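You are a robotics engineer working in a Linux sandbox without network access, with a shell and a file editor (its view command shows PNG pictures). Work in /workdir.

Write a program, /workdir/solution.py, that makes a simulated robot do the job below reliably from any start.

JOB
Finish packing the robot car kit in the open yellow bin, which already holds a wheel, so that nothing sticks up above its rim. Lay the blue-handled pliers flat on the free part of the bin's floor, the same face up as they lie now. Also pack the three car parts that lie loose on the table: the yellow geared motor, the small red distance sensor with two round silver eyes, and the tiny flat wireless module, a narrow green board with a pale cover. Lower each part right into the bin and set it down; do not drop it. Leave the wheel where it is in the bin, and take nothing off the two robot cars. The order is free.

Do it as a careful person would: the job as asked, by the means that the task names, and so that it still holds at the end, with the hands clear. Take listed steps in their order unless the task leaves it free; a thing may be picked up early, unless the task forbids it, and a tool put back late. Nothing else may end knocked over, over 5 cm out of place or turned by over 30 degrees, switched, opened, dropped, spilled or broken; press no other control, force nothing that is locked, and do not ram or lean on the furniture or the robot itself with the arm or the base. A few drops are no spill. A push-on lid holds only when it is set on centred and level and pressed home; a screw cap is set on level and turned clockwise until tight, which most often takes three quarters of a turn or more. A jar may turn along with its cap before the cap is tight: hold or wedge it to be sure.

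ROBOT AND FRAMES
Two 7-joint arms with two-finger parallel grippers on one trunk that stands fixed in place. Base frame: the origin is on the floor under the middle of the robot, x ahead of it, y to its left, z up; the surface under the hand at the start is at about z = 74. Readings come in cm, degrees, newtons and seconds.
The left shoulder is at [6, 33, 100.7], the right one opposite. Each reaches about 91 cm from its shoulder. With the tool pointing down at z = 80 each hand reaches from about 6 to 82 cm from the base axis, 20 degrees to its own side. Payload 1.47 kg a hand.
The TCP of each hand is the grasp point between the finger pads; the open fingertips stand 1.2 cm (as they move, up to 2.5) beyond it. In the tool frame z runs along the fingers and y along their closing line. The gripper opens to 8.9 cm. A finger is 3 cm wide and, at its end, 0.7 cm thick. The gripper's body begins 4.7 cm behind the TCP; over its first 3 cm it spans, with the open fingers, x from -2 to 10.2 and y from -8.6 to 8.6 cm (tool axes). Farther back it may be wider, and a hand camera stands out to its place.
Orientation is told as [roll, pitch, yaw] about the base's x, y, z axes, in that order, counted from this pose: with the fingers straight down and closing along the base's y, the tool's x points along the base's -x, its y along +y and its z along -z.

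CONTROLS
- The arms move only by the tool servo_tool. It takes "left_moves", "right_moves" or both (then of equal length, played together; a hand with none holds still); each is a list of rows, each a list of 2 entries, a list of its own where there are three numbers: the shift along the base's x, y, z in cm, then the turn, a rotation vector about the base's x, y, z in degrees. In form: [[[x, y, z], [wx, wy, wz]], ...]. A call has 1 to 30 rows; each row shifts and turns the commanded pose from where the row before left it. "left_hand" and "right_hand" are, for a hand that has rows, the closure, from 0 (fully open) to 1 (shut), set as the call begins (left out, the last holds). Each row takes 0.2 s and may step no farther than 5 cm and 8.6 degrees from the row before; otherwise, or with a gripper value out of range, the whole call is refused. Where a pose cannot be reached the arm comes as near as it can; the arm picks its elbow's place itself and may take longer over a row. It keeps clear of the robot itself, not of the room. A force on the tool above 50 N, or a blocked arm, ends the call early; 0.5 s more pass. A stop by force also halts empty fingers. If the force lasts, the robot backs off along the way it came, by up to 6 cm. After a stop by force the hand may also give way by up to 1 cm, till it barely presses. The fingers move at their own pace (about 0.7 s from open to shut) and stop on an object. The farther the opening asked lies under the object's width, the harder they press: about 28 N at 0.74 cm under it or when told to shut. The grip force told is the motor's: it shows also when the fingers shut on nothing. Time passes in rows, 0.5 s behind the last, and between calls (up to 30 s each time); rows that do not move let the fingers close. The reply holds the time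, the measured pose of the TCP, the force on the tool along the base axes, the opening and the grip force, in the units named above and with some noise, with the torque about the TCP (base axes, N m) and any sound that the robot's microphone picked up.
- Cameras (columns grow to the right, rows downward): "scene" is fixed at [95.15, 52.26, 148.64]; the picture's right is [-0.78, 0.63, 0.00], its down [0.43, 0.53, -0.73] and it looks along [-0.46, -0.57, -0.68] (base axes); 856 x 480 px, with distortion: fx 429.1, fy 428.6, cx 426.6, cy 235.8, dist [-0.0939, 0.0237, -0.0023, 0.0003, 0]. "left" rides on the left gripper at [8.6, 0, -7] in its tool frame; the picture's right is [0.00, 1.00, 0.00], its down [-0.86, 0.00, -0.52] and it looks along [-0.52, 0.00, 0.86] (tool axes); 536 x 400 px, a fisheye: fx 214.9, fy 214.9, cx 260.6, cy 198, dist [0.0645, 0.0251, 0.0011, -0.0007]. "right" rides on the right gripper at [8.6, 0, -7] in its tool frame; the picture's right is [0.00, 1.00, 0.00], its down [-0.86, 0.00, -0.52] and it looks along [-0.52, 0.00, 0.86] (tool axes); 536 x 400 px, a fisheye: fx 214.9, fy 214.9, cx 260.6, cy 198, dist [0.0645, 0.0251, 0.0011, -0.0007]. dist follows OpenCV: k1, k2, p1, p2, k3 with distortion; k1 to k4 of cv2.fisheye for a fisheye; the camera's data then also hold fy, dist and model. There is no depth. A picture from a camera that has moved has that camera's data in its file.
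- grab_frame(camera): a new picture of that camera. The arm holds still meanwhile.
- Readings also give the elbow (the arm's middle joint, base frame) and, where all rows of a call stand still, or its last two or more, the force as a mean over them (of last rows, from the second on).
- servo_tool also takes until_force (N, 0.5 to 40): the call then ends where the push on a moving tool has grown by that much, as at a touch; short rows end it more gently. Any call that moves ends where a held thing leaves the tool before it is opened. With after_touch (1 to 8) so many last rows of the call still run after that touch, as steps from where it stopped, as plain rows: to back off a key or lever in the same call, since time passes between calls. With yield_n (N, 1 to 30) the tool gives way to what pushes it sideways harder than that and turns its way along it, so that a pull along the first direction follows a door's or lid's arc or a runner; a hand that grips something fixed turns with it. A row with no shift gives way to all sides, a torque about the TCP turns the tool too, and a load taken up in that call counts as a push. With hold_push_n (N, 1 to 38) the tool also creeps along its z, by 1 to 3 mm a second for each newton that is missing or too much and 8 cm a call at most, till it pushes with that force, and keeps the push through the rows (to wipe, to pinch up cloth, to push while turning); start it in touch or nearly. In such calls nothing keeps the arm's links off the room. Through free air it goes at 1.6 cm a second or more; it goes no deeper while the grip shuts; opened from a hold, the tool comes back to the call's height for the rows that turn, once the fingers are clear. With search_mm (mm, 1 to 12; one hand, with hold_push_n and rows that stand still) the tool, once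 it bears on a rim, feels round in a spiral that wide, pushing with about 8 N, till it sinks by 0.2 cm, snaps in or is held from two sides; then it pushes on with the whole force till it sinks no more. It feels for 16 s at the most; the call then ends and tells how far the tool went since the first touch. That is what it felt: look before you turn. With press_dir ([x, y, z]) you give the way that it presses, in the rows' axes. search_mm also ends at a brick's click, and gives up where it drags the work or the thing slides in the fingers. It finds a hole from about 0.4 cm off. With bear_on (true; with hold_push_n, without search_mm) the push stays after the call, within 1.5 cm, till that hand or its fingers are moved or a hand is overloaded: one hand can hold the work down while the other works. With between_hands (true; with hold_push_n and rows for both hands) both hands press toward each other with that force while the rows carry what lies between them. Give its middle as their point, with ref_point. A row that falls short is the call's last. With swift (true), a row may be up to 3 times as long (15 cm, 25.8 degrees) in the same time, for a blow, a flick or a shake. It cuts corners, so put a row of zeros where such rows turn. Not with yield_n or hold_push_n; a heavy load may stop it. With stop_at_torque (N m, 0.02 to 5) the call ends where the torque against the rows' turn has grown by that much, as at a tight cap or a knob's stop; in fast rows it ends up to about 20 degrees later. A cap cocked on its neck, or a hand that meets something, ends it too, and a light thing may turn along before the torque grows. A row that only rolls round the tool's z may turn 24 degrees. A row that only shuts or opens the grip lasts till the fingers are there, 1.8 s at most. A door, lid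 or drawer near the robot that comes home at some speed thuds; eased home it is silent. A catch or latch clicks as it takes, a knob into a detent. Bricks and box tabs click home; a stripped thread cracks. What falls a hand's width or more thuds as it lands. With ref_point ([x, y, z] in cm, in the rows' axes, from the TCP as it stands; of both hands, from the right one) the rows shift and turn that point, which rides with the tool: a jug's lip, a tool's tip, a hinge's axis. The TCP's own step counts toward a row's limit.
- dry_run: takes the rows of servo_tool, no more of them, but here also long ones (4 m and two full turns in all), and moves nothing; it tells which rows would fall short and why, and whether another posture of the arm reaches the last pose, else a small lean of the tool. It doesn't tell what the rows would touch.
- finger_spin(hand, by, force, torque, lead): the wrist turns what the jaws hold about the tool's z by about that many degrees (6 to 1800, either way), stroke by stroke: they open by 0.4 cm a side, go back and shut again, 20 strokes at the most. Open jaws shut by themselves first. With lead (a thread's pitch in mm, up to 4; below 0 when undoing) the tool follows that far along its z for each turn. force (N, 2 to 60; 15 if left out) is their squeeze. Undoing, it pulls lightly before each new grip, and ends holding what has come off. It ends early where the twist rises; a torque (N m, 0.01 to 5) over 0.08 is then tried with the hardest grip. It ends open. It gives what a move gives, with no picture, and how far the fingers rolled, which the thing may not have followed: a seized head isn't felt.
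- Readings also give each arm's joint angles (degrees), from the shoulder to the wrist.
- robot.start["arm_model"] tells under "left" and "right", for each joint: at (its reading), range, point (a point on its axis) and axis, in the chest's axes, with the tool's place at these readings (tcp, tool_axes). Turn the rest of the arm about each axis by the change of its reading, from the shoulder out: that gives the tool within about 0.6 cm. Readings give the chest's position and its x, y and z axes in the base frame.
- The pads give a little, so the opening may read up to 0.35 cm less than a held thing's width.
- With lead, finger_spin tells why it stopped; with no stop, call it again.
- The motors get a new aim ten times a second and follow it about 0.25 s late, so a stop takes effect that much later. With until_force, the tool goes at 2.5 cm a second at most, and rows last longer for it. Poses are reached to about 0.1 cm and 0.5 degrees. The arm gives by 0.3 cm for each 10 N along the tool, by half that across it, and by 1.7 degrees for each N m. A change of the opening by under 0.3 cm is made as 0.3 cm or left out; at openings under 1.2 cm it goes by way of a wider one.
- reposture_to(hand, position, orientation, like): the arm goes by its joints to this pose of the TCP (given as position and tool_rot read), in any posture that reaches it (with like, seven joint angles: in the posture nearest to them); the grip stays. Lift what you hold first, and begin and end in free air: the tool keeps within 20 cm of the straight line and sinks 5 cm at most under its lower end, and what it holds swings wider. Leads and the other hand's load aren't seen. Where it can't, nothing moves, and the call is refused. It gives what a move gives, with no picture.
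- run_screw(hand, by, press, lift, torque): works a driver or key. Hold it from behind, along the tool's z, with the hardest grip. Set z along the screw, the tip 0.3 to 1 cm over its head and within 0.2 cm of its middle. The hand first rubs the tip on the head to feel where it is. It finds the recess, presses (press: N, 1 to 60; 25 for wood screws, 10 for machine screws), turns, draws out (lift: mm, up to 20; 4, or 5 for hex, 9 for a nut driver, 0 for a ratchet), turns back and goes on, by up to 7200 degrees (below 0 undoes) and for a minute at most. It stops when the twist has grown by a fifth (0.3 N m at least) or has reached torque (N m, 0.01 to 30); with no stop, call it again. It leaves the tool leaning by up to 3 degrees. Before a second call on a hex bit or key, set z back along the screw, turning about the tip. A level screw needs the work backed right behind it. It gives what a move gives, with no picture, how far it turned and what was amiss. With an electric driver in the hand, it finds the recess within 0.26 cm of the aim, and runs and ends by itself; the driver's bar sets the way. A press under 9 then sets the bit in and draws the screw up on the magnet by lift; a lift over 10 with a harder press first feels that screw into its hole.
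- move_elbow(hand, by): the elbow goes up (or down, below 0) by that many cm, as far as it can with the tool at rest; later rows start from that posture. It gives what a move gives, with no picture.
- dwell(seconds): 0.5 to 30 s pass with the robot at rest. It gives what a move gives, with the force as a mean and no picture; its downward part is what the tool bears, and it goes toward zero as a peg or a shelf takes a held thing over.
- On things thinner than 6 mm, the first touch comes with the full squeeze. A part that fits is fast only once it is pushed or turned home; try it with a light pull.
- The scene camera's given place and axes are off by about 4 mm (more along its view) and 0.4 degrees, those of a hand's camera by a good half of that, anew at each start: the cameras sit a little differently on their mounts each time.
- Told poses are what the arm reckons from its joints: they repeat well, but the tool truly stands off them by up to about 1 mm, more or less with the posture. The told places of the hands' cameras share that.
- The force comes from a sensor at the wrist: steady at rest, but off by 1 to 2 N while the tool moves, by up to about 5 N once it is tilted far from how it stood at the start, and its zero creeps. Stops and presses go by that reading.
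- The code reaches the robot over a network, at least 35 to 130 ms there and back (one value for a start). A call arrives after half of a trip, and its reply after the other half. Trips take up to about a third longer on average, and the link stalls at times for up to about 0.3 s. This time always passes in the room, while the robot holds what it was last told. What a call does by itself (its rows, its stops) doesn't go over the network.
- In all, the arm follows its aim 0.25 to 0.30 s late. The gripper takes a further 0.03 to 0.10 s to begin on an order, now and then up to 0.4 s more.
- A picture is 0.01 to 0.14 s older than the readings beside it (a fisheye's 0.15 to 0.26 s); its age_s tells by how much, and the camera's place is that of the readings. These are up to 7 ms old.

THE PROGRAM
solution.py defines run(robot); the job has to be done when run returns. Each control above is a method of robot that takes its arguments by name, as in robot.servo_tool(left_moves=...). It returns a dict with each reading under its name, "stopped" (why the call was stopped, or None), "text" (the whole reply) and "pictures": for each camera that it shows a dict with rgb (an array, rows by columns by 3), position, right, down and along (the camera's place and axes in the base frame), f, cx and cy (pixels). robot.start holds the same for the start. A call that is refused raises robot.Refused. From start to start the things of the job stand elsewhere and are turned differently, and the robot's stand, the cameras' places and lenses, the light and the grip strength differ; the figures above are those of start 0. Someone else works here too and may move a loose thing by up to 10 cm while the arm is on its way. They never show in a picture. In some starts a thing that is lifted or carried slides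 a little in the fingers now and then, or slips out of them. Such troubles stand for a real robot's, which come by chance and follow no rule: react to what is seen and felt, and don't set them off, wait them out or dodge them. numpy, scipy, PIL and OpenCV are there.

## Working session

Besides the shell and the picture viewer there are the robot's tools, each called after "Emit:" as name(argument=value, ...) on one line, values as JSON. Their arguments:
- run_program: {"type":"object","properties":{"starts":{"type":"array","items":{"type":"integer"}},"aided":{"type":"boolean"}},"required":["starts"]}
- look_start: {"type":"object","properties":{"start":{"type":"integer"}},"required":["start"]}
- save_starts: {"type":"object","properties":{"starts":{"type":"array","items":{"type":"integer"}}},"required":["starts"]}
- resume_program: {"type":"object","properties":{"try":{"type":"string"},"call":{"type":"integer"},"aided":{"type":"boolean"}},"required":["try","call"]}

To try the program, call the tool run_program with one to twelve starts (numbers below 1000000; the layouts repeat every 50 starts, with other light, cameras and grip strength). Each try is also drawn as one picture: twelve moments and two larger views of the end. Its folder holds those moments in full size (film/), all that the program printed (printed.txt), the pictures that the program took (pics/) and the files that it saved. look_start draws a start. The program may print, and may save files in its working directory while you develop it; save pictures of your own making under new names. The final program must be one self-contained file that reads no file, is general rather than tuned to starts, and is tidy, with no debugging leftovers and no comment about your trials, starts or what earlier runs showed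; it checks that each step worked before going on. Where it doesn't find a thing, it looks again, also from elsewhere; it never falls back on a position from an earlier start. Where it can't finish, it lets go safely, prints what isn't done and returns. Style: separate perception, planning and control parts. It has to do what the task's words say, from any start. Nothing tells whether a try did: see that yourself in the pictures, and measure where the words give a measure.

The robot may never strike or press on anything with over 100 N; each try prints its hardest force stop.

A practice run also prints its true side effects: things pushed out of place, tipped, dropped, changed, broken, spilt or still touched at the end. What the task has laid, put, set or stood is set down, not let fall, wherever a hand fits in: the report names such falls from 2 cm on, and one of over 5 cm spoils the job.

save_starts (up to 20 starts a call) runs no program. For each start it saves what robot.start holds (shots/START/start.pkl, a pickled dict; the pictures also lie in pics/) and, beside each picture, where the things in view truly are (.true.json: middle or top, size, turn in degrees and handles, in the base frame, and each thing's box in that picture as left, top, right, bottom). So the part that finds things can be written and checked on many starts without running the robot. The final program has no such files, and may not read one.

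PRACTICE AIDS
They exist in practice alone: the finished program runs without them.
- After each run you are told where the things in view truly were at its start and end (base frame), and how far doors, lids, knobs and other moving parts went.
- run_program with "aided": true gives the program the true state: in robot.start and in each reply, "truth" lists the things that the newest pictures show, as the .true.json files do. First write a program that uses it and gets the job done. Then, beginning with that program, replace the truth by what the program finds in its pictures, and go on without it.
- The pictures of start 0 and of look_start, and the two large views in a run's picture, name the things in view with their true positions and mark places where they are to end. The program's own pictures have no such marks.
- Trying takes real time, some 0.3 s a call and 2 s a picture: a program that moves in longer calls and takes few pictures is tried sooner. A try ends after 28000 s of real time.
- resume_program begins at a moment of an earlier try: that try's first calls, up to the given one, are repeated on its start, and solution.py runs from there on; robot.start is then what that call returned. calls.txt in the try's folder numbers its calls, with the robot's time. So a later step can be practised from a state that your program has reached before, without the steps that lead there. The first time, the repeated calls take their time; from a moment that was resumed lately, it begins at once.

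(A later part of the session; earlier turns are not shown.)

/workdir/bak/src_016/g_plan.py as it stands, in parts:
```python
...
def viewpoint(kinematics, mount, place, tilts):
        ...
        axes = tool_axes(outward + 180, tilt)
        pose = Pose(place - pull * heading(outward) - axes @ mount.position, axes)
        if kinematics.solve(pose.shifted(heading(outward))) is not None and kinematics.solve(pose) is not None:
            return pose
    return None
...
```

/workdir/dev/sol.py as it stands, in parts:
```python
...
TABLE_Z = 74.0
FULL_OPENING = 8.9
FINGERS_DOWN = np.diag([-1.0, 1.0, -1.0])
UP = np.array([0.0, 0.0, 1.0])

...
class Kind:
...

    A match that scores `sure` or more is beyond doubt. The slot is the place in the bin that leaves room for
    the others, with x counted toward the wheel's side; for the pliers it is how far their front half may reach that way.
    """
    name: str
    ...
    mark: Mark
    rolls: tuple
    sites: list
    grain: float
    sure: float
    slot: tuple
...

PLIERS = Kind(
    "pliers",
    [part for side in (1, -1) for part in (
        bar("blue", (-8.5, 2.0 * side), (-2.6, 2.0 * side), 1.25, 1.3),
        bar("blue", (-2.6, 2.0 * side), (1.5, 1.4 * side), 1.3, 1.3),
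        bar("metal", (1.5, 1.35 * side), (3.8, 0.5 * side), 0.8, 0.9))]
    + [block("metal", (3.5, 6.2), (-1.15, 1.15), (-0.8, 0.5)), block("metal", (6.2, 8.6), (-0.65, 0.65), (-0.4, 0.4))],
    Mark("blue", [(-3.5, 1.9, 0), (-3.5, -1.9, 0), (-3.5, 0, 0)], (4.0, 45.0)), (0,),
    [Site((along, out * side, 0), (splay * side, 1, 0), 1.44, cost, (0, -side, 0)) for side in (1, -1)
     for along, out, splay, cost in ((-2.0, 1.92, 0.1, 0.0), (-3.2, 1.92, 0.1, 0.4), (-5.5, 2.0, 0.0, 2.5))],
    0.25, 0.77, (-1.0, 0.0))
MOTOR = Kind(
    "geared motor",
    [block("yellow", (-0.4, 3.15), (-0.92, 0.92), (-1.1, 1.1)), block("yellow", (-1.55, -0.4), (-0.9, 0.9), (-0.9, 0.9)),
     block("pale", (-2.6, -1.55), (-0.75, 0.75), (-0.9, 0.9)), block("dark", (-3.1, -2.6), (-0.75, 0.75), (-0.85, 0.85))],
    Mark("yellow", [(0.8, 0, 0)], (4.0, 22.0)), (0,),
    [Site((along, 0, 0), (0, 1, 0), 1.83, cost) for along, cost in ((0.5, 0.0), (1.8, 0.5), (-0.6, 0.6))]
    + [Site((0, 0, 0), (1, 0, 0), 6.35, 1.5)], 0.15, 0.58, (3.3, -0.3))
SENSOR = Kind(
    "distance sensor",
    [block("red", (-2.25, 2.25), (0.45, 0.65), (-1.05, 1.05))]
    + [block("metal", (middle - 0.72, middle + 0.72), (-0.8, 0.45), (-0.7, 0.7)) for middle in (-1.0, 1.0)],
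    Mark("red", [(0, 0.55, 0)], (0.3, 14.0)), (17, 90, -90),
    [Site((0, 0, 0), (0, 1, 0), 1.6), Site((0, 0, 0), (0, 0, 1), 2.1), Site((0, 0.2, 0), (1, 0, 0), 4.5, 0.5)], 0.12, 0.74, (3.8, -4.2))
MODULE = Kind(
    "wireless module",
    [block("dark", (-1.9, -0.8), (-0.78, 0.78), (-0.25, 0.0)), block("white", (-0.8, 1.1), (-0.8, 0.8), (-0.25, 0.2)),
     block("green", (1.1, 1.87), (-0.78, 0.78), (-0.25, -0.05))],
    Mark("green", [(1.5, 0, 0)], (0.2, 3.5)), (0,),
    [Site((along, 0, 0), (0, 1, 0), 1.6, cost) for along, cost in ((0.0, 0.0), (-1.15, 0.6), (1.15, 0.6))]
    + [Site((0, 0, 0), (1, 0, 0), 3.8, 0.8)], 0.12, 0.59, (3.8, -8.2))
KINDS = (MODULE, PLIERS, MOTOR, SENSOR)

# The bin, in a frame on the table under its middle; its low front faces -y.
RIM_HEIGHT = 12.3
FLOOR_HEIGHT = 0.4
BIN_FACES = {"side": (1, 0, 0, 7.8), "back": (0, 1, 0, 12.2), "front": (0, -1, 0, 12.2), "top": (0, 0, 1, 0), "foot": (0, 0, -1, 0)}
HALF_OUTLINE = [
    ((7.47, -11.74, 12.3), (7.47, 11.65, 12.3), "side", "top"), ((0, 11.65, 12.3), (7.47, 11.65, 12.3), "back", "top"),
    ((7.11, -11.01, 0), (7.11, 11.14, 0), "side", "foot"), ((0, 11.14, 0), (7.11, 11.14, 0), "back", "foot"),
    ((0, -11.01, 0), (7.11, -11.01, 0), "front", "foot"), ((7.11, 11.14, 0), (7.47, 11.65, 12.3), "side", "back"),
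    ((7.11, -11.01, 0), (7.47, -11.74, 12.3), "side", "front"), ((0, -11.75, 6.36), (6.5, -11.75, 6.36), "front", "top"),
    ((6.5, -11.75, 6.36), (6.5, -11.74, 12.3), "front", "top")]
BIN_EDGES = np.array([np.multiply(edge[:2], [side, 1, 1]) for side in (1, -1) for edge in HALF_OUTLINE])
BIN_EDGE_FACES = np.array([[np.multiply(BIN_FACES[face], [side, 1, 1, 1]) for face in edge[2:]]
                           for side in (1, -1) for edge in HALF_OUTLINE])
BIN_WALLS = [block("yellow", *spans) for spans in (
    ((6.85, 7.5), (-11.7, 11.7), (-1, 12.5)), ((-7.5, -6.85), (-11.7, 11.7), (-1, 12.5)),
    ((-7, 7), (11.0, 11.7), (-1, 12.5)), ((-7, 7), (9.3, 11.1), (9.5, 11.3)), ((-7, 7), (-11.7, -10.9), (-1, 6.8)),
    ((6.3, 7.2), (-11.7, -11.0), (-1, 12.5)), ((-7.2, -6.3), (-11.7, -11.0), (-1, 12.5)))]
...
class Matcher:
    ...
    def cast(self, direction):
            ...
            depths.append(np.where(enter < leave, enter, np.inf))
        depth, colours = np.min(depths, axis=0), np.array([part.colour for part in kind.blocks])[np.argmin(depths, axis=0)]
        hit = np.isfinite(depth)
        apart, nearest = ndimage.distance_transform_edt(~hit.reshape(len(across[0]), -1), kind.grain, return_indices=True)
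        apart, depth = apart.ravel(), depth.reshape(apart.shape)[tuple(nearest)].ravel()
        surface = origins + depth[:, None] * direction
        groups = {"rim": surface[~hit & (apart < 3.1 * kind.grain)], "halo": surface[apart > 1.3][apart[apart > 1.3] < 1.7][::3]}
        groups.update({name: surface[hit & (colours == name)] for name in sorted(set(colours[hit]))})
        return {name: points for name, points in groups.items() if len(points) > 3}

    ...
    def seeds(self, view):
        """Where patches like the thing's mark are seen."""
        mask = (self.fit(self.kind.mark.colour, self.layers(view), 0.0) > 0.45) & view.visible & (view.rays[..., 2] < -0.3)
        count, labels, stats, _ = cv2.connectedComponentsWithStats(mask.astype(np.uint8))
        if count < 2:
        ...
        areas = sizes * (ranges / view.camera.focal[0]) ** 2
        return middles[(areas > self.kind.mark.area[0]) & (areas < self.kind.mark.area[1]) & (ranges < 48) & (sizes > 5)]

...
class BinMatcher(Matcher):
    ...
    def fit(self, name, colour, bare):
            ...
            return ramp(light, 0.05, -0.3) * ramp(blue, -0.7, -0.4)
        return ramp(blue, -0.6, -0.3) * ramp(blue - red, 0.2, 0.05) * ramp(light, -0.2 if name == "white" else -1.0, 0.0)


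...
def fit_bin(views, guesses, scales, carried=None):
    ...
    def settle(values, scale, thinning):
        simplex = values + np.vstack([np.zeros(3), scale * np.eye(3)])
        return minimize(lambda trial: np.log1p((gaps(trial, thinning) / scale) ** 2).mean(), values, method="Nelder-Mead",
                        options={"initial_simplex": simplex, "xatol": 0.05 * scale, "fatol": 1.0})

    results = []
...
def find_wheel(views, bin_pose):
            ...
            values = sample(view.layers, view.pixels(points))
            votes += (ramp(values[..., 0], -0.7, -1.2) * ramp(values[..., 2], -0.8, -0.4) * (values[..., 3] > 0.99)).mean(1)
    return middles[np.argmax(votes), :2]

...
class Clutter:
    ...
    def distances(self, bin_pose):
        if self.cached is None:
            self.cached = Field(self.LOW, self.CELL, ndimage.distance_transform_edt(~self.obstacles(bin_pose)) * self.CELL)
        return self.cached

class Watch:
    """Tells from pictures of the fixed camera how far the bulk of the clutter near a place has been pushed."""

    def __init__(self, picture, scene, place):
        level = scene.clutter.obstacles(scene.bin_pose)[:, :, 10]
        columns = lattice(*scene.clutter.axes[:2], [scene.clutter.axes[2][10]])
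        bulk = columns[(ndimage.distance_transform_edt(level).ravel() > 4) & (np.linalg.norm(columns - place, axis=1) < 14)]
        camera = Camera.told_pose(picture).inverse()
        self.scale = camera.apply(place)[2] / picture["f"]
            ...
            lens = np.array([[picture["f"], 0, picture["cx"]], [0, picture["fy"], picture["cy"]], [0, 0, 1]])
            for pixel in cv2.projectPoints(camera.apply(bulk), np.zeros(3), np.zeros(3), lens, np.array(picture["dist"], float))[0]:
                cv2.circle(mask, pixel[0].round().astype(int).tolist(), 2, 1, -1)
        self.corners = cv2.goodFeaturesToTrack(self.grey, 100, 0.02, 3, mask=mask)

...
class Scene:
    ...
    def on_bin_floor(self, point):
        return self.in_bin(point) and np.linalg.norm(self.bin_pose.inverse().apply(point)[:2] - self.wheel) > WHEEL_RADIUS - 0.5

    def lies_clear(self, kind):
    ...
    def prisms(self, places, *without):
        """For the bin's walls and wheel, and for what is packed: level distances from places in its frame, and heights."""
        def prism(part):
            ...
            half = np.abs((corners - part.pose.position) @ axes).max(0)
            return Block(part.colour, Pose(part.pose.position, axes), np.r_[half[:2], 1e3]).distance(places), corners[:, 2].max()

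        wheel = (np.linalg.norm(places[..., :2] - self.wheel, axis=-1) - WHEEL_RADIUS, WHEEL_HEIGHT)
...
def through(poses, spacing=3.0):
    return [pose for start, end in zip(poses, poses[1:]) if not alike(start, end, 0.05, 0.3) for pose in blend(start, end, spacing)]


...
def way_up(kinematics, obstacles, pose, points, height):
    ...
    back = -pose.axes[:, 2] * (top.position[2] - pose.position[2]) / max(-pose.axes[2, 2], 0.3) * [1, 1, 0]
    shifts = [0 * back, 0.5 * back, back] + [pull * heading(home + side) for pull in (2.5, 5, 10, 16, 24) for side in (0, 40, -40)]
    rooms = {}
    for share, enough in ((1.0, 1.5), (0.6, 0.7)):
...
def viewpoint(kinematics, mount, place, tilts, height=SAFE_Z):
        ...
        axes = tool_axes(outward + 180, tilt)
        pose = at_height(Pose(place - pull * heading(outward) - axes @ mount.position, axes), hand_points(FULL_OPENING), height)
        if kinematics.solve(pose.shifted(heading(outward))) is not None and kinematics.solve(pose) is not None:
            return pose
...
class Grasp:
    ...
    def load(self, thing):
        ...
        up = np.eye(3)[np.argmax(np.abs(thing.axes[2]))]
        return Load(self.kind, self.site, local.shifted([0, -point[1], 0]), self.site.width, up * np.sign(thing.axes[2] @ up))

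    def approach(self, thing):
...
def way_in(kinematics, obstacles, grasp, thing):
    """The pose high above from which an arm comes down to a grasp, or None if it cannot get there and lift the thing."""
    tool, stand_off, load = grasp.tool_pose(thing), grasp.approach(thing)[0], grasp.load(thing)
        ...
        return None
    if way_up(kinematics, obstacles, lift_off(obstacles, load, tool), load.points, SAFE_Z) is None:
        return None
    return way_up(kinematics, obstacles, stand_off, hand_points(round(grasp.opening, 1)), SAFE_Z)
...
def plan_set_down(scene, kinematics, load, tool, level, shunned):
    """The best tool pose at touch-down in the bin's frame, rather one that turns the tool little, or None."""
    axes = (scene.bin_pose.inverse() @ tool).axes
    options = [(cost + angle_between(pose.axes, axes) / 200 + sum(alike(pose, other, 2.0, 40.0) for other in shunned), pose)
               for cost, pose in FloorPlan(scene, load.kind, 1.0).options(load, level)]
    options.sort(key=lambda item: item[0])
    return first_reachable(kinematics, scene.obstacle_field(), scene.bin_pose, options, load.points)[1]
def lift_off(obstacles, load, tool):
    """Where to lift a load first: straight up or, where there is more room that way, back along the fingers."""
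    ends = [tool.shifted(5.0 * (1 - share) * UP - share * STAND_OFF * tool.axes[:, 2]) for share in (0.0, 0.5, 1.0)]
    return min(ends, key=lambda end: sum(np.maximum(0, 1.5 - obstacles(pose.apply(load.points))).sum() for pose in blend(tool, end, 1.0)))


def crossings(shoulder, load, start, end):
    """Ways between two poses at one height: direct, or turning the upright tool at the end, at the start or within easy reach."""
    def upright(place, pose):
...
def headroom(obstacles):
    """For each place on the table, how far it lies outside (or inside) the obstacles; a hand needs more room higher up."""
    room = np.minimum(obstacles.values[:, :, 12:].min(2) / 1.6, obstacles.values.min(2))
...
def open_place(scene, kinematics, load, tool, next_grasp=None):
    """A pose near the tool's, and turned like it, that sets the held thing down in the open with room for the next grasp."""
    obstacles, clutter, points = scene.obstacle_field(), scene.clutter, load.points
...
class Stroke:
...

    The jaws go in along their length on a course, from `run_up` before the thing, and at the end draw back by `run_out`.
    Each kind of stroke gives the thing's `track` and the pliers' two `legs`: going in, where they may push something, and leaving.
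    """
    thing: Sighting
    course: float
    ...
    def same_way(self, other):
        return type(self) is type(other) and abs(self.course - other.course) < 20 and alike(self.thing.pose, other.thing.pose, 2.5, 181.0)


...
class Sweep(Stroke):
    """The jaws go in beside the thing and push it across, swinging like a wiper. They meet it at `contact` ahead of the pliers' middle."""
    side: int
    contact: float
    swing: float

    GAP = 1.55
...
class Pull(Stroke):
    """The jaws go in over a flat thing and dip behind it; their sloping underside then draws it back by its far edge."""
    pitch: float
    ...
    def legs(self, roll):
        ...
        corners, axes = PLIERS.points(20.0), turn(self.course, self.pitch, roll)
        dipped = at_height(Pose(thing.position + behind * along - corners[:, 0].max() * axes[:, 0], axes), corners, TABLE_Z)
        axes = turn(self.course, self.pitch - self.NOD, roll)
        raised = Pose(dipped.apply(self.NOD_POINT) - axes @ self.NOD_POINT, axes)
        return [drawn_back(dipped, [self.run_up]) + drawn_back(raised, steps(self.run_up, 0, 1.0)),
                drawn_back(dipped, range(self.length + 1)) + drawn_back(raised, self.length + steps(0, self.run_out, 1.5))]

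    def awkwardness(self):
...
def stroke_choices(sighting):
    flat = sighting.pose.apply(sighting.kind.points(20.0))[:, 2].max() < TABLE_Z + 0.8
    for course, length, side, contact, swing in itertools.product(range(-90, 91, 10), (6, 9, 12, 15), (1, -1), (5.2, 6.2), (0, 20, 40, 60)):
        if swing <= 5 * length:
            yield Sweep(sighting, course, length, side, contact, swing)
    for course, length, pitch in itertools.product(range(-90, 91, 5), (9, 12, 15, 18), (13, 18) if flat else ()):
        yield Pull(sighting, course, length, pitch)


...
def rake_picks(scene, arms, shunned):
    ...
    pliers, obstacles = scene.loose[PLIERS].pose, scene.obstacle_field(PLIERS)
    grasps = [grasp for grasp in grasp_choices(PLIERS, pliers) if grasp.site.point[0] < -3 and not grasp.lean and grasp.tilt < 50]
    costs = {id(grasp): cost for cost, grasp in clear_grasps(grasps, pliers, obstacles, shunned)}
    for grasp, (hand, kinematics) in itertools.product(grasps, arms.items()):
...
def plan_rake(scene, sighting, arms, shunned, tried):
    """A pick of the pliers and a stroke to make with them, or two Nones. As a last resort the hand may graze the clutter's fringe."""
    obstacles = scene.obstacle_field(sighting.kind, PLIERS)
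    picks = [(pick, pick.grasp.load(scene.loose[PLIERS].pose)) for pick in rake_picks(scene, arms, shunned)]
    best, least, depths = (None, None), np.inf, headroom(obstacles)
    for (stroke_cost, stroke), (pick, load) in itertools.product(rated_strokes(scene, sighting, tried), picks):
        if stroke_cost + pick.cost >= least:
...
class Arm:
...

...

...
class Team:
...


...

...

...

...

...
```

```bash
cd /workdir/dev && cat ed.py && cp -r ../src ../bak/src_046 && cat > tidy1.py <<'E'
from ed import *
import re
def S(f,a,b): sub(f,a,b)
between('bb','PLIERS = Kind(','KINDS = (MODULE','''PLIERS = Kind(
    name="pliers",
    blocks=[part for side in (1, -1) for part in (
        bar("blue", (-8.5, 2.0 * side), (-2.6, 2.0 * side), 1.25, 1.3),
        bar("blue", (-2.6, 2.0 * side), (1.5, 1.4 * side), 1.3, 1.3),
        bar("metal", (1.5, 1.35 * side), (3.8, 0.5 * side), 0.8, 0.9))]
    + [block("metal", (3.5, 6.2), (-1.15, 1.15), (-0.8, 0.5)), block("metal", (6.2, 8.6), (-0.65, 0.65), (-0.4, 0.4))],
    mark=Mark("blue", [(-3.5, 1.9, 0), (-3.5, -1.9, 0), (-3.5, 0, 0)], (4.0, 45.0)),
    sites=[Site((along, out * side, 0), (splay * side, 1, 0), 1.44, cost, (0, -side, 0)) for side in (1, -1)
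           for along, out, splay, cost in ((-2.0, 1.92, 0.1, 0.0), (-3.2, 1.92, 0.1, 0.4), (-5.5, 2.0, 0.0, 2.5))],
    rolls=(0,), grain=0.25, sure=0.77, slot=(-1.0, 0.0))
MOTOR = Kind(
    name="geared motor",
    blocks=[block("yellow", (-0.4, 3.15), (-0.92, 0.92), (-1.1, 1.1)),
            block("yellow", (-1.55, -0.4), (-0.9, 0.9), (-0.9, 0.9)),
            block("pale", (-2.6, -1.55), (-0.75, 0.75), (-0.9, 0.9)),
            block("dark", (-3.1, -2.6), (-0.75, 0.75), (-0.85, 0.85))],
    mark=Mark("yellow", [(0.8, 0, 0)], (4.0, 22.0)),
    sites=[Site((along, 0, 0), (0, 1, 0), 1.83, cost) for along, cost in ((0.5, 0.0), (1.8, 0.5), (-0.6, 0.6))]
    + [Site((0, 0, 0), (1, 0, 0), 6.35, 1.5)],
    rolls=(0,), grain=0.15, sure=0.58, slot=(3.3, -0.3))
SENSOR = Kind(
    name="distance sensor",
    blocks=[block("red", (-2.25, 2.25), (0.45, 0.65), (-1.05, 1.05))]
    + [block("metal", (middle - 0.72, middle + 0.72), (-0.8, 0.45), (-0.7, 0.7)) for middle in (-1.0, 1.0)],
    mark=Mark("red", [(0, 0.55, 0)], (0.3, 14.0)),
    sites=[Site((0, 0, 0), (0, 1, 0), 1.6), Site((0, 0, 0), (0, 0, 1), 2.1), Site((0, 0.2, 0), (1, 0, 0), 4.5, 0.5)],
    rolls=(17, 90, -90), grain=0.12, sure=0.74, slot=(3.8, -4.2))
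MODULE = Kind(
    name="wireless module",
    blocks=[block("dark", (-1.9, -0.8), (-0.78, 0.78), (-0.25, 0.0)),
            block("white", (-0.8, 1.1), (-0.8, 0.8), (-0.25, 0.2)),
            block("green", (1.1, 1.87), (-0.78, 0.78), (-0.25, -0.05))],
    mark=Mark("green", [(1.5, 0, 0)], (0.2, 3.5)),
    sites=[Site((along, 0, 0), (0, 1, 0), 1.6, cost) for along, cost in ((0.0, 0.0), (-1.15, 0.6), (1.15, 0.6))]
    + [Site((0, 0, 0), (1, 0, 0), 3.8, 0.8)],
    rolls=(0,), grain=0.12, sure=0.59, slot=(3.8, -8.2))
''')
S('bb','''    A match that scores `sure` or more is beyond doubt. The slot is the place in the bin that leaves room for
    the others, with x counted toward the wheel's side; for the pliers it is how far their front half may reach that way.
''','''    It may rest at any of the `rolls` about its length. Its outline is sampled at the `grain`, and a match that
    scores `sure` or more is beyond doubt. The `slot` is the place in the bin that leaves room for the others, with x
    counted toward the wheel's side; for the pliers it is how far their front half may reach that way.
''')
S('bb','''    rolls: tuple
    sites: list
''','''    sites: list
    rolls: tuple
''')
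between('bb','BIN_FACES = {','BIN_EDGES = ','''BIN_FACES = {"side": (1, 0, 0, 7.8), "back": (0, 1, 0, 12.2), "front": (0, -1, 0, 12.2),
             "top": (0, 0, 1, 0), "foot": (0, 0, -1, 0)}
HALF_OUTLINE = [
    ((7.47, -11.74, 12.3), (7.47, 11.65, 12.3), "side", "top"),
    ((0, 11.65, 12.3), (7.47, 11.65, 12.3), "back", "top"),
    ((7.11, -11.01, 0), (7.11, 11.14, 0), "side", "foot"),
    ((0, 11.14, 0), (7.11, 11.14, 0), "back", "foot"),
    ((0, -11.01, 0), (7.11, -11.01, 0), "front", "foot"),
    ((7.11, 11.14, 0), (7.47, 11.65, 12.3), "side", "back"),
    ((7.11, -11.01, 0), (7.47, -11.74, 12.3), "side", "front"),
    ((0, -11.75, 6.36), (6.5, -11.75, 6.36), "front", "top"),
    ((6.5, -11.75, 6.36), (6.5, -11.74, 12.3), "front", "top")]
''')
S('d','''        depth, colours = np.min(depths, axis=0), np.array([part.colour for part in kind.blocks])[np.argmin(depths, axis=0)]
        hit = np.isfinite(depth)
        apart, nearest = ndimage.distance_transform_edt(~hit.reshape(len(across[0]), -1), kind.grain, return_indices=True)
''','''        depth = np.min(depths, axis=0)
        colours = np.array([part.colour for part in kind.blocks])[np.argmin(depths, axis=0)]
        hit = np.isfinite(depth)
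        missed = ~hit.reshape(len(across[0]), -1)
        apart, nearest = ndimage.distance_transform_edt(missed, kind.grain, return_indices=True)
''')
S('d','''        groups = {"rim": surface[~hit & (apart < 3.1 * kind.grain)], "halo": surface[apart > 1.3][apart[apart > 1.3] < 1.7][::3]}
''','''        groups = {"rim": surface[~hit & (apart < 3.1 * kind.grain)],
                  "halo": surface[(apart > 1.3) & (apart < 1.7)][::3]}
''')
S('d','''        mask = (self.fit(self.kind.mark.colour, self.layers(view), 0.0) > 0.45) & view.visible & (view.rays[..., 2] < -0.3)
''','''        mark = self.kind.mark
        mask = (self.fit(mark.colour, self.layers(view), 0.0) > 0.45) & view.visible & (view.rays[..., 2] < -0.3)
''')
S('d','(areas > self.kind.mark.area[0]) & (areas < self.kind.mark.area[1])','(areas > mark.area[0]) & (areas < mark.area[1])')
S('d','''        return ramp(blue, -0.6, -0.3) * ramp(blue - red, 0.2, 0.05) * ramp(light, -0.2 if name == "white" else -1.0, 0.0)
''','''        grey = ramp(blue, -0.6, -0.3) * ramp(blue - red, 0.2, 0.05)
        return grey * ramp(light, -0.2 if name == "white" else -1.0, 0.0)
''')
S('e','''        return minimize(lambda trial: np.log1p((gaps(trial, thinning) / scale) ** 2).mean(), values, method="Nelder-Mead",
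                        options={"initial_simplex": simplex, "xatol": 0.05 * scale, "fatol": 1.0})
''','''        return minimize(lambda trial: np.log1p((gaps(trial, thinning) / scale) ** 2).mean(), values,
                        method="Nelder-Mead", options={"initial_simplex": simplex, "xatol": 0.05 * scale, "fatol": 1.0})
''')
S('e','''            votes += (ramp(values[..., 0], -0.7, -1.2) * ramp(values[..., 2], -0.8, -0.4) * (values[..., 3] > 0.99)).mean(1)
''','''            black = ramp(values[..., 0], -0.7, -1.2) * ramp(values[..., 2], -0.8, -0.4)
            votes += (black * (values[..., 3] > 0.99)).mean(1)
''')
S('f','''            self.cached = Field(self.LOW, self.CELL, ndimage.distance_transform_edt(~self.obstacles(bin_pose)) * self.CELL)
''','''            apart = ndimage.distance_transform_edt(~self.obstacles(bin_pose)) * self.CELL
            self.cached = Field(self.LOW, self.CELL, apart)
''')
S('f','''        level = scene.clutter.obstacles(scene.bin_pose)[:, :, 10]
        columns = lattice(*scene.clutter.axes[:2], [scene.clutter.axes[2][10]])
        bulk = columns[(ndimage.distance_transform_edt(level).ravel() > 4) & (np.linalg.norm(columns - place, axis=1) < 14)]
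''','''        clutter = scene.clutter
        inner = ndimage.distance_transform_edt(clutter.obstacles(scene.bin_pose)[:, :, self.LAYER]).ravel() > 4
        columns = lattice(*clutter.axes[:2], [clutter.axes[2][self.LAYER]])
        bulk = columns[inner & (np.linalg.norm(columns - place, axis=1) < 14)]
''')
S('f','''has been pushed."""

''','''has been pushed."""
    LAYER = 10

''')
S('f','''            for pixel in cv2.projectPoints(camera.apply(bulk), np.zeros(3), np.zeros(3), lens, np.array(picture["dist"], float))[0]:
''','''            distortion = np.array(picture["dist"], float)
            for pixel in cv2.projectPoints(camera.apply(bulk), np.zeros(3), np.zeros(3), lens, distortion)[0]:
''')
S('f','''        return self.in_bin(point) and np.linalg.norm(self.bin_pose.inverse().apply(point)[:2] - self.wheel) > WHEEL_RADIUS - 0.5
''','''        from_wheel = np.linalg.norm(self.bin_pose.inverse().apply(point)[:2] - self.wheel)
        return self.in_bin(point) and from_wheel > WHEEL_RADIUS - 0.5
''')
S('f','''"""For the bin's walls and wheel, and for what is packed: level distances from places in its frame, and heights."""''','''"""For the bin's walls and wheel, and for what is packed: level distances from places in the bin, and tops."""''')
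S('f','''            return Block(part.colour, Pose(part.pose.position, axes), np.r_[half[:2], 1e3]).distance(places), corners[:, 2].max()
''','''            upright = Block(part.colour, Pose(part.pose.position, axes), np.r_[half[:2], 1e3])
            return upright.distance(places), corners[:, 2].max()
''')
S('g','''if not alike(start, end, 0.05, 0.3) for pose in blend''','''if not alike(start, end, 0.05, 0.3)
            for pose in blend''')
S('g','''    shifts = [0 * back, 0.5 * back, back] + [pull''','''    shifts = [0 * back, 0.5 * back, back]
    shifts += [pull''')
S('g','''        pose = at_height(Pose(place - pull * heading(outward) - axes @ mount.position, axes), hand_points(FULL_OPENING), height)
''','''        pose = Pose(place - pull * heading(outward) - axes @ mount.position, axes)
        pose = at_height(pose, hand_points(FULL_OPENING), height)
''')
S('g','''        return Load(self.kind, self.site, local.shifted([0, -point[1], 0]), self.site.width, up * np.sign(thing.axes[2] @ up))
''','''        up = up * np.sign(thing.axes[2] @ up)
        return Load(self.kind, self.site, local.shifted([0, -point[1], 0]), self.site.width, up)
''')
S('g','''The pose high above from which an arm comes down to a grasp, or None if it cannot get there and lift the thing.''','''The high pose from which an arm comes down to a grasp, or None if it cannot get there and lift the thing.''')
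S('g','''    axes = (scene.bin_pose.inverse() @ tool).axes
    options = [(cost + angle_between(pose.axes, axes) / 200 + sum(alike(pose, other, 2.0, 40.0) for other in shunned), pose)
               for cost, pose in FloorPlan(scene, load.kind, 1.0).options(load, level)]
''','''    def bother(pose):
        return angle_between(pose.axes, axes) / 200 + sum(alike(pose, other, 2.0, 40.0) for other in shunned)

    axes = (scene.bin_pose.inverse() @ tool).axes
    options = [(cost + bother(pose), pose) for cost, pose in FloorPlan(scene, load.kind, 1.0).options(load, level)]
''')
S('g','''    ends = [tool.shifted(5.0 * (1 - share) * UP - share * STAND_OFF * tool.axes[:, 2]) for share in (0.0, 0.5, 1.0)]
    return min(ends, key=lambda end: sum(np.maximum(0, 1.5 - obstacles(pose.apply(load.points))).sum() for pose in blend(tool, end, 1.0)))
''','''    def tightness(end):
        return sum(np.maximum(0, 1.5 - obstacles(pose.apply(load.points))).sum() for pose in blend(tool, end, 1.0))

    ends = [tool.shifted(5.0 * (1 - share) * UP - share * STAND_OFF * tool.axes[:, 2]) for share in (0.0, 0.5, 1.0)]
    return min(ends, key=tightness)
''')
S('g','''Ways between two poses at one height: direct, or turning the upright tool at the end, at the start or within easy reach.''','''Ways between two poses at one height: direct, or turning the upright tool at either end or within easy reach.''')
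S('g','''For each place on the table, how far it lies outside (or inside) the obstacles; a hand needs more room higher up.''','''How far each place on the table lies outside (or inside) the obstacles; a hand needs more room higher up.''')
S('g','''A pose near the tool's, and turned like it, that sets the held thing down in the open with room for the next grasp.''','''A pose near the tool's, and turned like it, that sets the load down in the open with room for the next grasp.''')
S('g','''    The jaws go in along their length on a course, from `run_up` before the thing, and at the end draw back by `run_out`.
    Each kind of stroke gives the thing's `track` and the pliers' two `legs`: going in, where they may push something, and leaving.
''','''    The jaws go in along their length on a course, from `run_up` before the thing, and at the end draw back by
    `run_out`. Each kind of stroke gives the thing's `track` and the pliers' two `legs`: going in, where they may
    push something, and leaving.
''')
S('g','''        return type(self) is type(other) and abs(self.course - other.course) < 20 and alike(self.thing.pose, other.thing.pose, 2.5, 181.0)
''','''        return (type(self) is type(other) and abs(self.course - other.course) < 20
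                and alike(self.thing.pose, other.thing.pose, 2.5, ANY_ANGLE))
''')
S('b','''FULL_OPENING = 8.9
''','''FULL_OPENING = 8.9
ANY_ANGLE = 181.0
''')
S('h','3.0, 181.0)','3.0, ANY_ANGLE)')
S('g','''    """The jaws go in beside the thing and push it across, swinging like a wiper. They meet it at `contact` ahead of the pliers' middle."""
''','''    """The jaws go in beside the thing and push it across, swinging like a wiper.

    They meet it at `contact` ahead of the pliers' middle.
    """
''')
S('g','''The jaws go in over a flat thing and dip behind it; their sloping underside then draws it back by its far edge.''','''The jaws go in over a flat thing and dip behind it; their sloping underside draws it back by its far edge.''')
S('g','''        dipped = at_height(Pose(thing.position + behind * along - corners[:, 0].max() * axes[:, 0], axes), corners, TABLE_Z)
''','''        middle = thing.position + behind * along - corners[:, 0].max() * axes[:, 0]
        dipped = at_height(Pose(middle, axes), corners, TABLE_Z)
''')
S('g','''        return [drawn_back(dipped, [self.run_up]) + drawn_back(raised, steps(self.run_up, 0, 1.0)),
                drawn_back(dipped, range(self.length + 1)) + drawn_back(raised, self.length + steps(0, self.run_out, 1.5))]
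''','''        going = drawn_back(dipped, [self.run_up]) + drawn_back(raised, steps(self.run_up, 0, 1.0))
        pulling = drawn_back(dipped, range(self.length + 1))
        return [going, pulling + drawn_back(raised, self.length + steps(0, self.run_out, 1.5))]
''')
S('g','''    flat = sighting.pose.apply(sighting.kind.points(20.0))[:, 2].max() < TABLE_Z + 0.8
    for course, length, side, contact, swing in itertools.product(range(-90, 91, 10), (6, 9, 12, 15), (1, -1), (5.2, 6.2), (0, 20, 40, 60)):
        if swing <= 5 * length:
            yield Sweep(sighting, course, length, side, contact, swing)
    for course, length, pitch in itertools.product(range(-90, 91, 5), (9, 12, 15, 18), (13, 18) if flat else ()):
        yield Pull(sighting, course, length, pitch)
''','''    for course, length, side in itertools.product(range(-90, 91, 10), (6, 9, 12, 15), (1, -1)):
        for contact, swing in itertools.product((5.2, 6.2), (0, 20, 40, 60)):
            if swing <= 5 * length:
                yield Sweep(sighting, course, length, side, contact, swing)
    if sighting.pose.apply(sighting.kind.points(20.0))[:, 2].max() < TABLE_Z + 0.8:
        for course, length, pitch in itertools.product(range(-90, 91, 5), (9, 12, 15, 18), (13, 18)):
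            yield Pull(sighting, course, length, pitch)
''')
S('g','''grasp_choices(PLIERS, pliers) if grasp.site''','''grasp_choices(PLIERS, pliers)
              if grasp.site''')
S('g','''    """A pick of the pliers and a stroke to make with them, or two Nones. As a last resort the hand may graze the clutter's fringe."""
''','''    """A pick of the pliers and a stroke to make with them, or two Nones.

    As a last resort the hand may graze the clutter's fringe.
    """
''')
S('g','''load.points, SAFE_Z) for tool in (tools[0], tools[-1]))):''','''load.points, SAFE_Z)
                        for tool in (tools[0], tools[-1]))):''')
S('h','''.tolist(), Rotation.from_matrix(b.axes''','''.tolist(),
                 Rotation.from_matrix(b.axes''')
S('h','''        return self.servo([[[0.0, 0.0, -0.08], [0.0, 0.0, 0.0]]] * int(np.ceil(depth / 0.08)), until_force=force) is not None
''','''        rows = [[[0.0, 0.0, -self.CREEP], [0.0, 0.0, 0.0]]] * int(np.ceil(depth / self.CREEP))
        return self.servo(rows, until_force=force) is not None
''')
S('h','''    STILL = [[0.0, 0.0, 0.0], [0.0, 0.0, 0.0]]
''','''    STILL = [[0.0, 0.0, 0.0], [0.0, 0.0, 0.0]]
    CREEP = 0.08
''')
S('h','''min(self.arms.values(), key=lambda arm: np''','''min(self.arms.values(),
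                   key=lambda arm: np''')
S('h','''        return matcher.search(views, allowed, ShadeMatcher().hints(views, allowed) if in_shade and kind is MODULE else [])
''','''        hints = ShadeMatcher().hints(views, allowed) if in_shade and kind is MODULE else []
        return matcher.search(views, allowed, hints)
''')
S('h','''self.sightings(kind, views, expected) if near(sighting)''','''self.sightings(kind, views, expected)
                 if near(sighting)''')
S('h','''self.scene.loose.items() if self.matchers''','''self.scene.loose.items()
                    if self.matchers''')
S('h','''        return self.look_low(place + axes @ [*offset, 0] for offset in ((-15, 0), (-11, 8), (-11, -8), (-9, 0), (-5, 5), (-5, -5)))
''','''        offsets = ((-15, 0), (-11, 8), (-11, -8), (-9, 0), (-5, 5), (-5, -5))
        return self.look_low(place + axes @ [*offset, 0] for offset in offsets)
''')
S('h','''        found = self.sightings(kind, views, scene.bin_pose @ scene.packed[kind] if kind in scene.packed else scene.bin_pose)
''','''        expected = scene.bin_pose @ scene.packed[kind] if kind in scene.packed else scene.bin_pose
        found = self.sightings(kind, views, expected)
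''')
S('h','''        if not self.scout.recognise(kind, [view], expected) or not alike(self.scene.loose[kind].pose, expected, 1.5, 15.0):
''','''        seen = self.scout.recognise(kind, [view], expected)
        if not seen or not alike(self.scene.loose[kind].pose, expected, 1.5, 15.0):
''')
S('h','''        arm.travel(through([arm.pose, arm.load.cradled(top), top, goal]) if arm.load.site.free_side else blend(arm.pose, goal, 3.0))
''','''        if arm.load.site.free_side:
            arm.travel(through([arm.pose, arm.load.cradled(top), top]))
        arm.move(goal, 3.0)
''')
S('h','''Make a stroke with the held pliers. They give a little in the fingers as their jaws come to rest on the table.''','''Make a stroke with the held pliers. They give a little in the fingers as their jaws meet the table.''')
S('h','''            pick, stroke = plan_rake(self.scene, self.scene.loose[kind], self.chains, self.shunned[PLIERS], self.strokes)
''','''            sighting = self.scene.loose[kind]
            pick, stroke = plan_rake(self.scene, sighting, self.chains, self.shunned[PLIERS], self.strokes)
''')
E
python3 tidy1.py && cd .. && ./build.sh && awk 'length>120' dev/sol.py; python3 -c "import sys; sys.path.insert(0,'dev'); import sol"; grep -n -B3 -A3 "^# ====" dev/sol.py | cut -c1-60 | head -70
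```

```text
def sub(f,a,b):
    if '/' not in f: 
        import glob; f=glob.glob('/workdir/src/%s_*'%f)[0]
    s=open(f).read(); assert s.count(a)==1,(f,a[:60],s.count(a)); open(f,'w').write(s.replace(a,b))
def between(f,a,b,new):
    """replace from a (inclusive) up to b (exclusive)"""
    if '/' not in f: 
        import glob; f=glob.glob('/workdir/src/%s_*'%f)[0]
    s=open(f).read(); assert s.count(a)==1,(f,a[:60],s.count(a)); i=s.index(a); j=len(s) if b is None else s.index(b,i+1)
    open(f,'w').write(s[:i]+new+s[j:])
15-from scipy.optimize import minimize
16-from scipy.spatial.transform import Rotation
17-
18:# =======================================================
19-# Geometry
20:# =======================================================
21-
22-TABLE_Z = 74.0
23-FULL_OPENING = 8.9
--
349-WHEEL_RADIUS = 3.3
350-WHEEL_HEIGHT = 2.9
351-
352:# ======================================================
353-# Perception
354:# ======================================================
355-
356-def sample(image, pixels):
357-    """Bilinear values of an image at any array of pixel
--
994-    return result
995-
996-
997:# ======================================================
998-# Planning
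999:# ======================================================
1000-
1001-SAFE_Z = TABLE_Z + 26.0
1002-STAND_OFF = 7.0
--
1629-    return best
1630-
1631-
1632:# =====================================================
1633-# Control
1634:# =====================================================
1635-
1636-class Setback(Exception):
1637-    """A step did not work out and has to be tried afre
```

```bash
cd /workdir; for r in 026 027 028 029 030 031 032 033 035 036 037 044 045; do dev/lg.sh $r 2>/dev/null; done > /tmp/all.txt; grep -c "^==" /tmp/all.txt; grep -o "^  \(wire\|plie\|gear\|dist\).*<\(it does not lie\|the fingers closed\|the fingertips\|the bin is not\|it slipped\|it could not\)" /tmp/all.txt | sed 's/^  \(....\).*</\1 /' | sort | uniq -c; grep -A1 "^  dist.*<" /tmp/all.txt | cut -c1-200 | head -40
```

```text
69
      2 dist the fingers closed
      1 gear it does not lie
      9 gear the fingers closed
      3 plie it could not
      1 wire it does not lie
      3 wire the fingers closed
  dist l w1.6 s0 t0 l20 st0.77 c#32:0.88 STOP@175(servo_tool stopped in row 2 (left hand): the held thing left the tool; the commanded pose is now the meas) <the fingers closed to 0.0 cm in pinch @175
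  dist l w1.6 s0 t0 l-20 st0.93 c#42:0.87 <the fingers closed to 0.2 cm in pinch @216> search #43-51 0.80 [80.37  3.83]
  dist r w1.6 s0 t30 l20 st1.58 c#58:0.89 low-0.18 ok:True !! Everything is packed.
--
  dist l w1.6 s0 t10 l0 st0.35 <there is no room for the hand at it in  @77>
  plie l w1.44 s0 t10 l0 st0.08 c#22:0.93 low-0.10 ok:True
--
  dist r w1.6 s0 t-10 l0 st0.43 search #12-31 0.72 [84.96  3.72] <there is no room for the hand at it in  @144>
  plie l w1.44 s0 t10 l0 st0.08 c#39:0.93 low-0.06 ok:True
--
  dist r w1.6 s0 t10 l0 st0.08 c#43:0.89 low-0.12 ok:True c#46:0.89 !! RAKE l u-3 tilt -12 Pull [-40, 15, 18, 6, 6] from [88.6  5.8] to [77.1 15.4] <reposture_to was refused: it found no way there; no
  plie l w1.44 s0 t-10 l0 st0.08 c#75:0.91 low0.02 !! LAID READY 1 30 -5 0.00 [67.23  9.82] search #86-88 0.92 [67.52  9.9 ] c#89:0.92 !! RAKE l u-3 tilt 12 Pull [-5, 15, 18, 6, 6] from [88.6  5.8] to
--
  dist l w1.6 s0 t10 l0 st0.39 c#22:0.80 low-0.13 ok:True c#25:0.93 !! RAKE l u-3 tilt -2 Pull [-5, 18, 13, 12, 6] from [81.2 13.9] to [63.2 15.5] <they push the clutter along in  @144> !! car moved m
  wire l w1.6 s0 t-30 l0 st3.56 <the hand has no room there in close_in @333> search #70-72 0.90 [52.42 12.68] c#73:0.92 !! RAKE l u-3 tilt 2 Pull [50, 12, 18, 6, 6] from [75.9 21.7] to [68.2 12.5] !!
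```

```bash
cd /workdir/dev && python3 - <<'E'
from ed import *
between('a','"""Pack the pliers','import contextlib','''"""Pack the pliers, the geared motor, the distance sensor and the wireless module into the yellow bin.

The hands' cameras survey the table: they find the bin and the things, and map the room that is free. Each thing is
then looked at from close by, pinched, carried over the bin and lowered until it touches the floor. A part that lies
where no hand fits, such as under a car, is first raked into the open with the pliers.

Parts: geometry (hand, arm, things, bin), perception (camera pictures only), planning (viewpoints, grasps, set-downs,
paths, rake strokes) and control (moves and the job itself). Lengths are in cm, angles in degrees, forces in N.
"""
''')
E
cd ..; ./build.sh; python3 - <<'E'
import ast,re,collections
s=open('/workdir/dev/sol.py').read(); t=ast.parse(s)
words=collections.Counter(re.findall(r'[A-Za-z_]\w*',s))
for n in ast.walk(t):
    names=[]
    if isinstance(n,(ast.FunctionDef,ast.ClassDef)): names=[n.name]
    elif isinstance(n,(ast.Import,ast.ImportFrom)): names=[(a.asname or a.name) for a in n.names]
    elif isinstance(n,ast.Name) and isinstance(n.ctx,ast.Store): names=[n.id]
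    elif isinstance(n,ast.Attribute) and isinstance(n.ctx,ast.Store): names=[n.attr]
    for x in names:
        if words[x]<2 and not x.startswith('__'): print('unused',x,n.lineno)
for f in ast.walk(t):
    if isinstance(f,ast.FunctionDef):
        loads={n.id for n in ast.walk(f) if isinstance(n,ast.Name) and isinstance(n.ctx,ast.Load)}
        st={n.id for n in ast.walk(f) if isinstance(n,ast.Name) and isinstance(n.ctx,ast.Store)}|{a.arg for a in f.args.args}
        u=st-loads-{'self','_'}
        if u: print(f.name,u)
E
sed -n 1,30p dev/sol.py | tail -14; ./try.sh
```

```text
fit {'bare'}
import numpy as np
from scipy import ndimage
from scipy.optimize import minimize
from scipy.spatial.transform import Rotation

# ======================================================================================================
# Geometry
# ======================================================================================================

TABLE_Z = 74.0
FULL_OPENING = 8.9
ANY_ANGLE = 181.0
FINGERS_DOWN = np.diag([-1.0, 1.0, -1.0])
UP = np.array([0.0, 0.0, 1.0])
```

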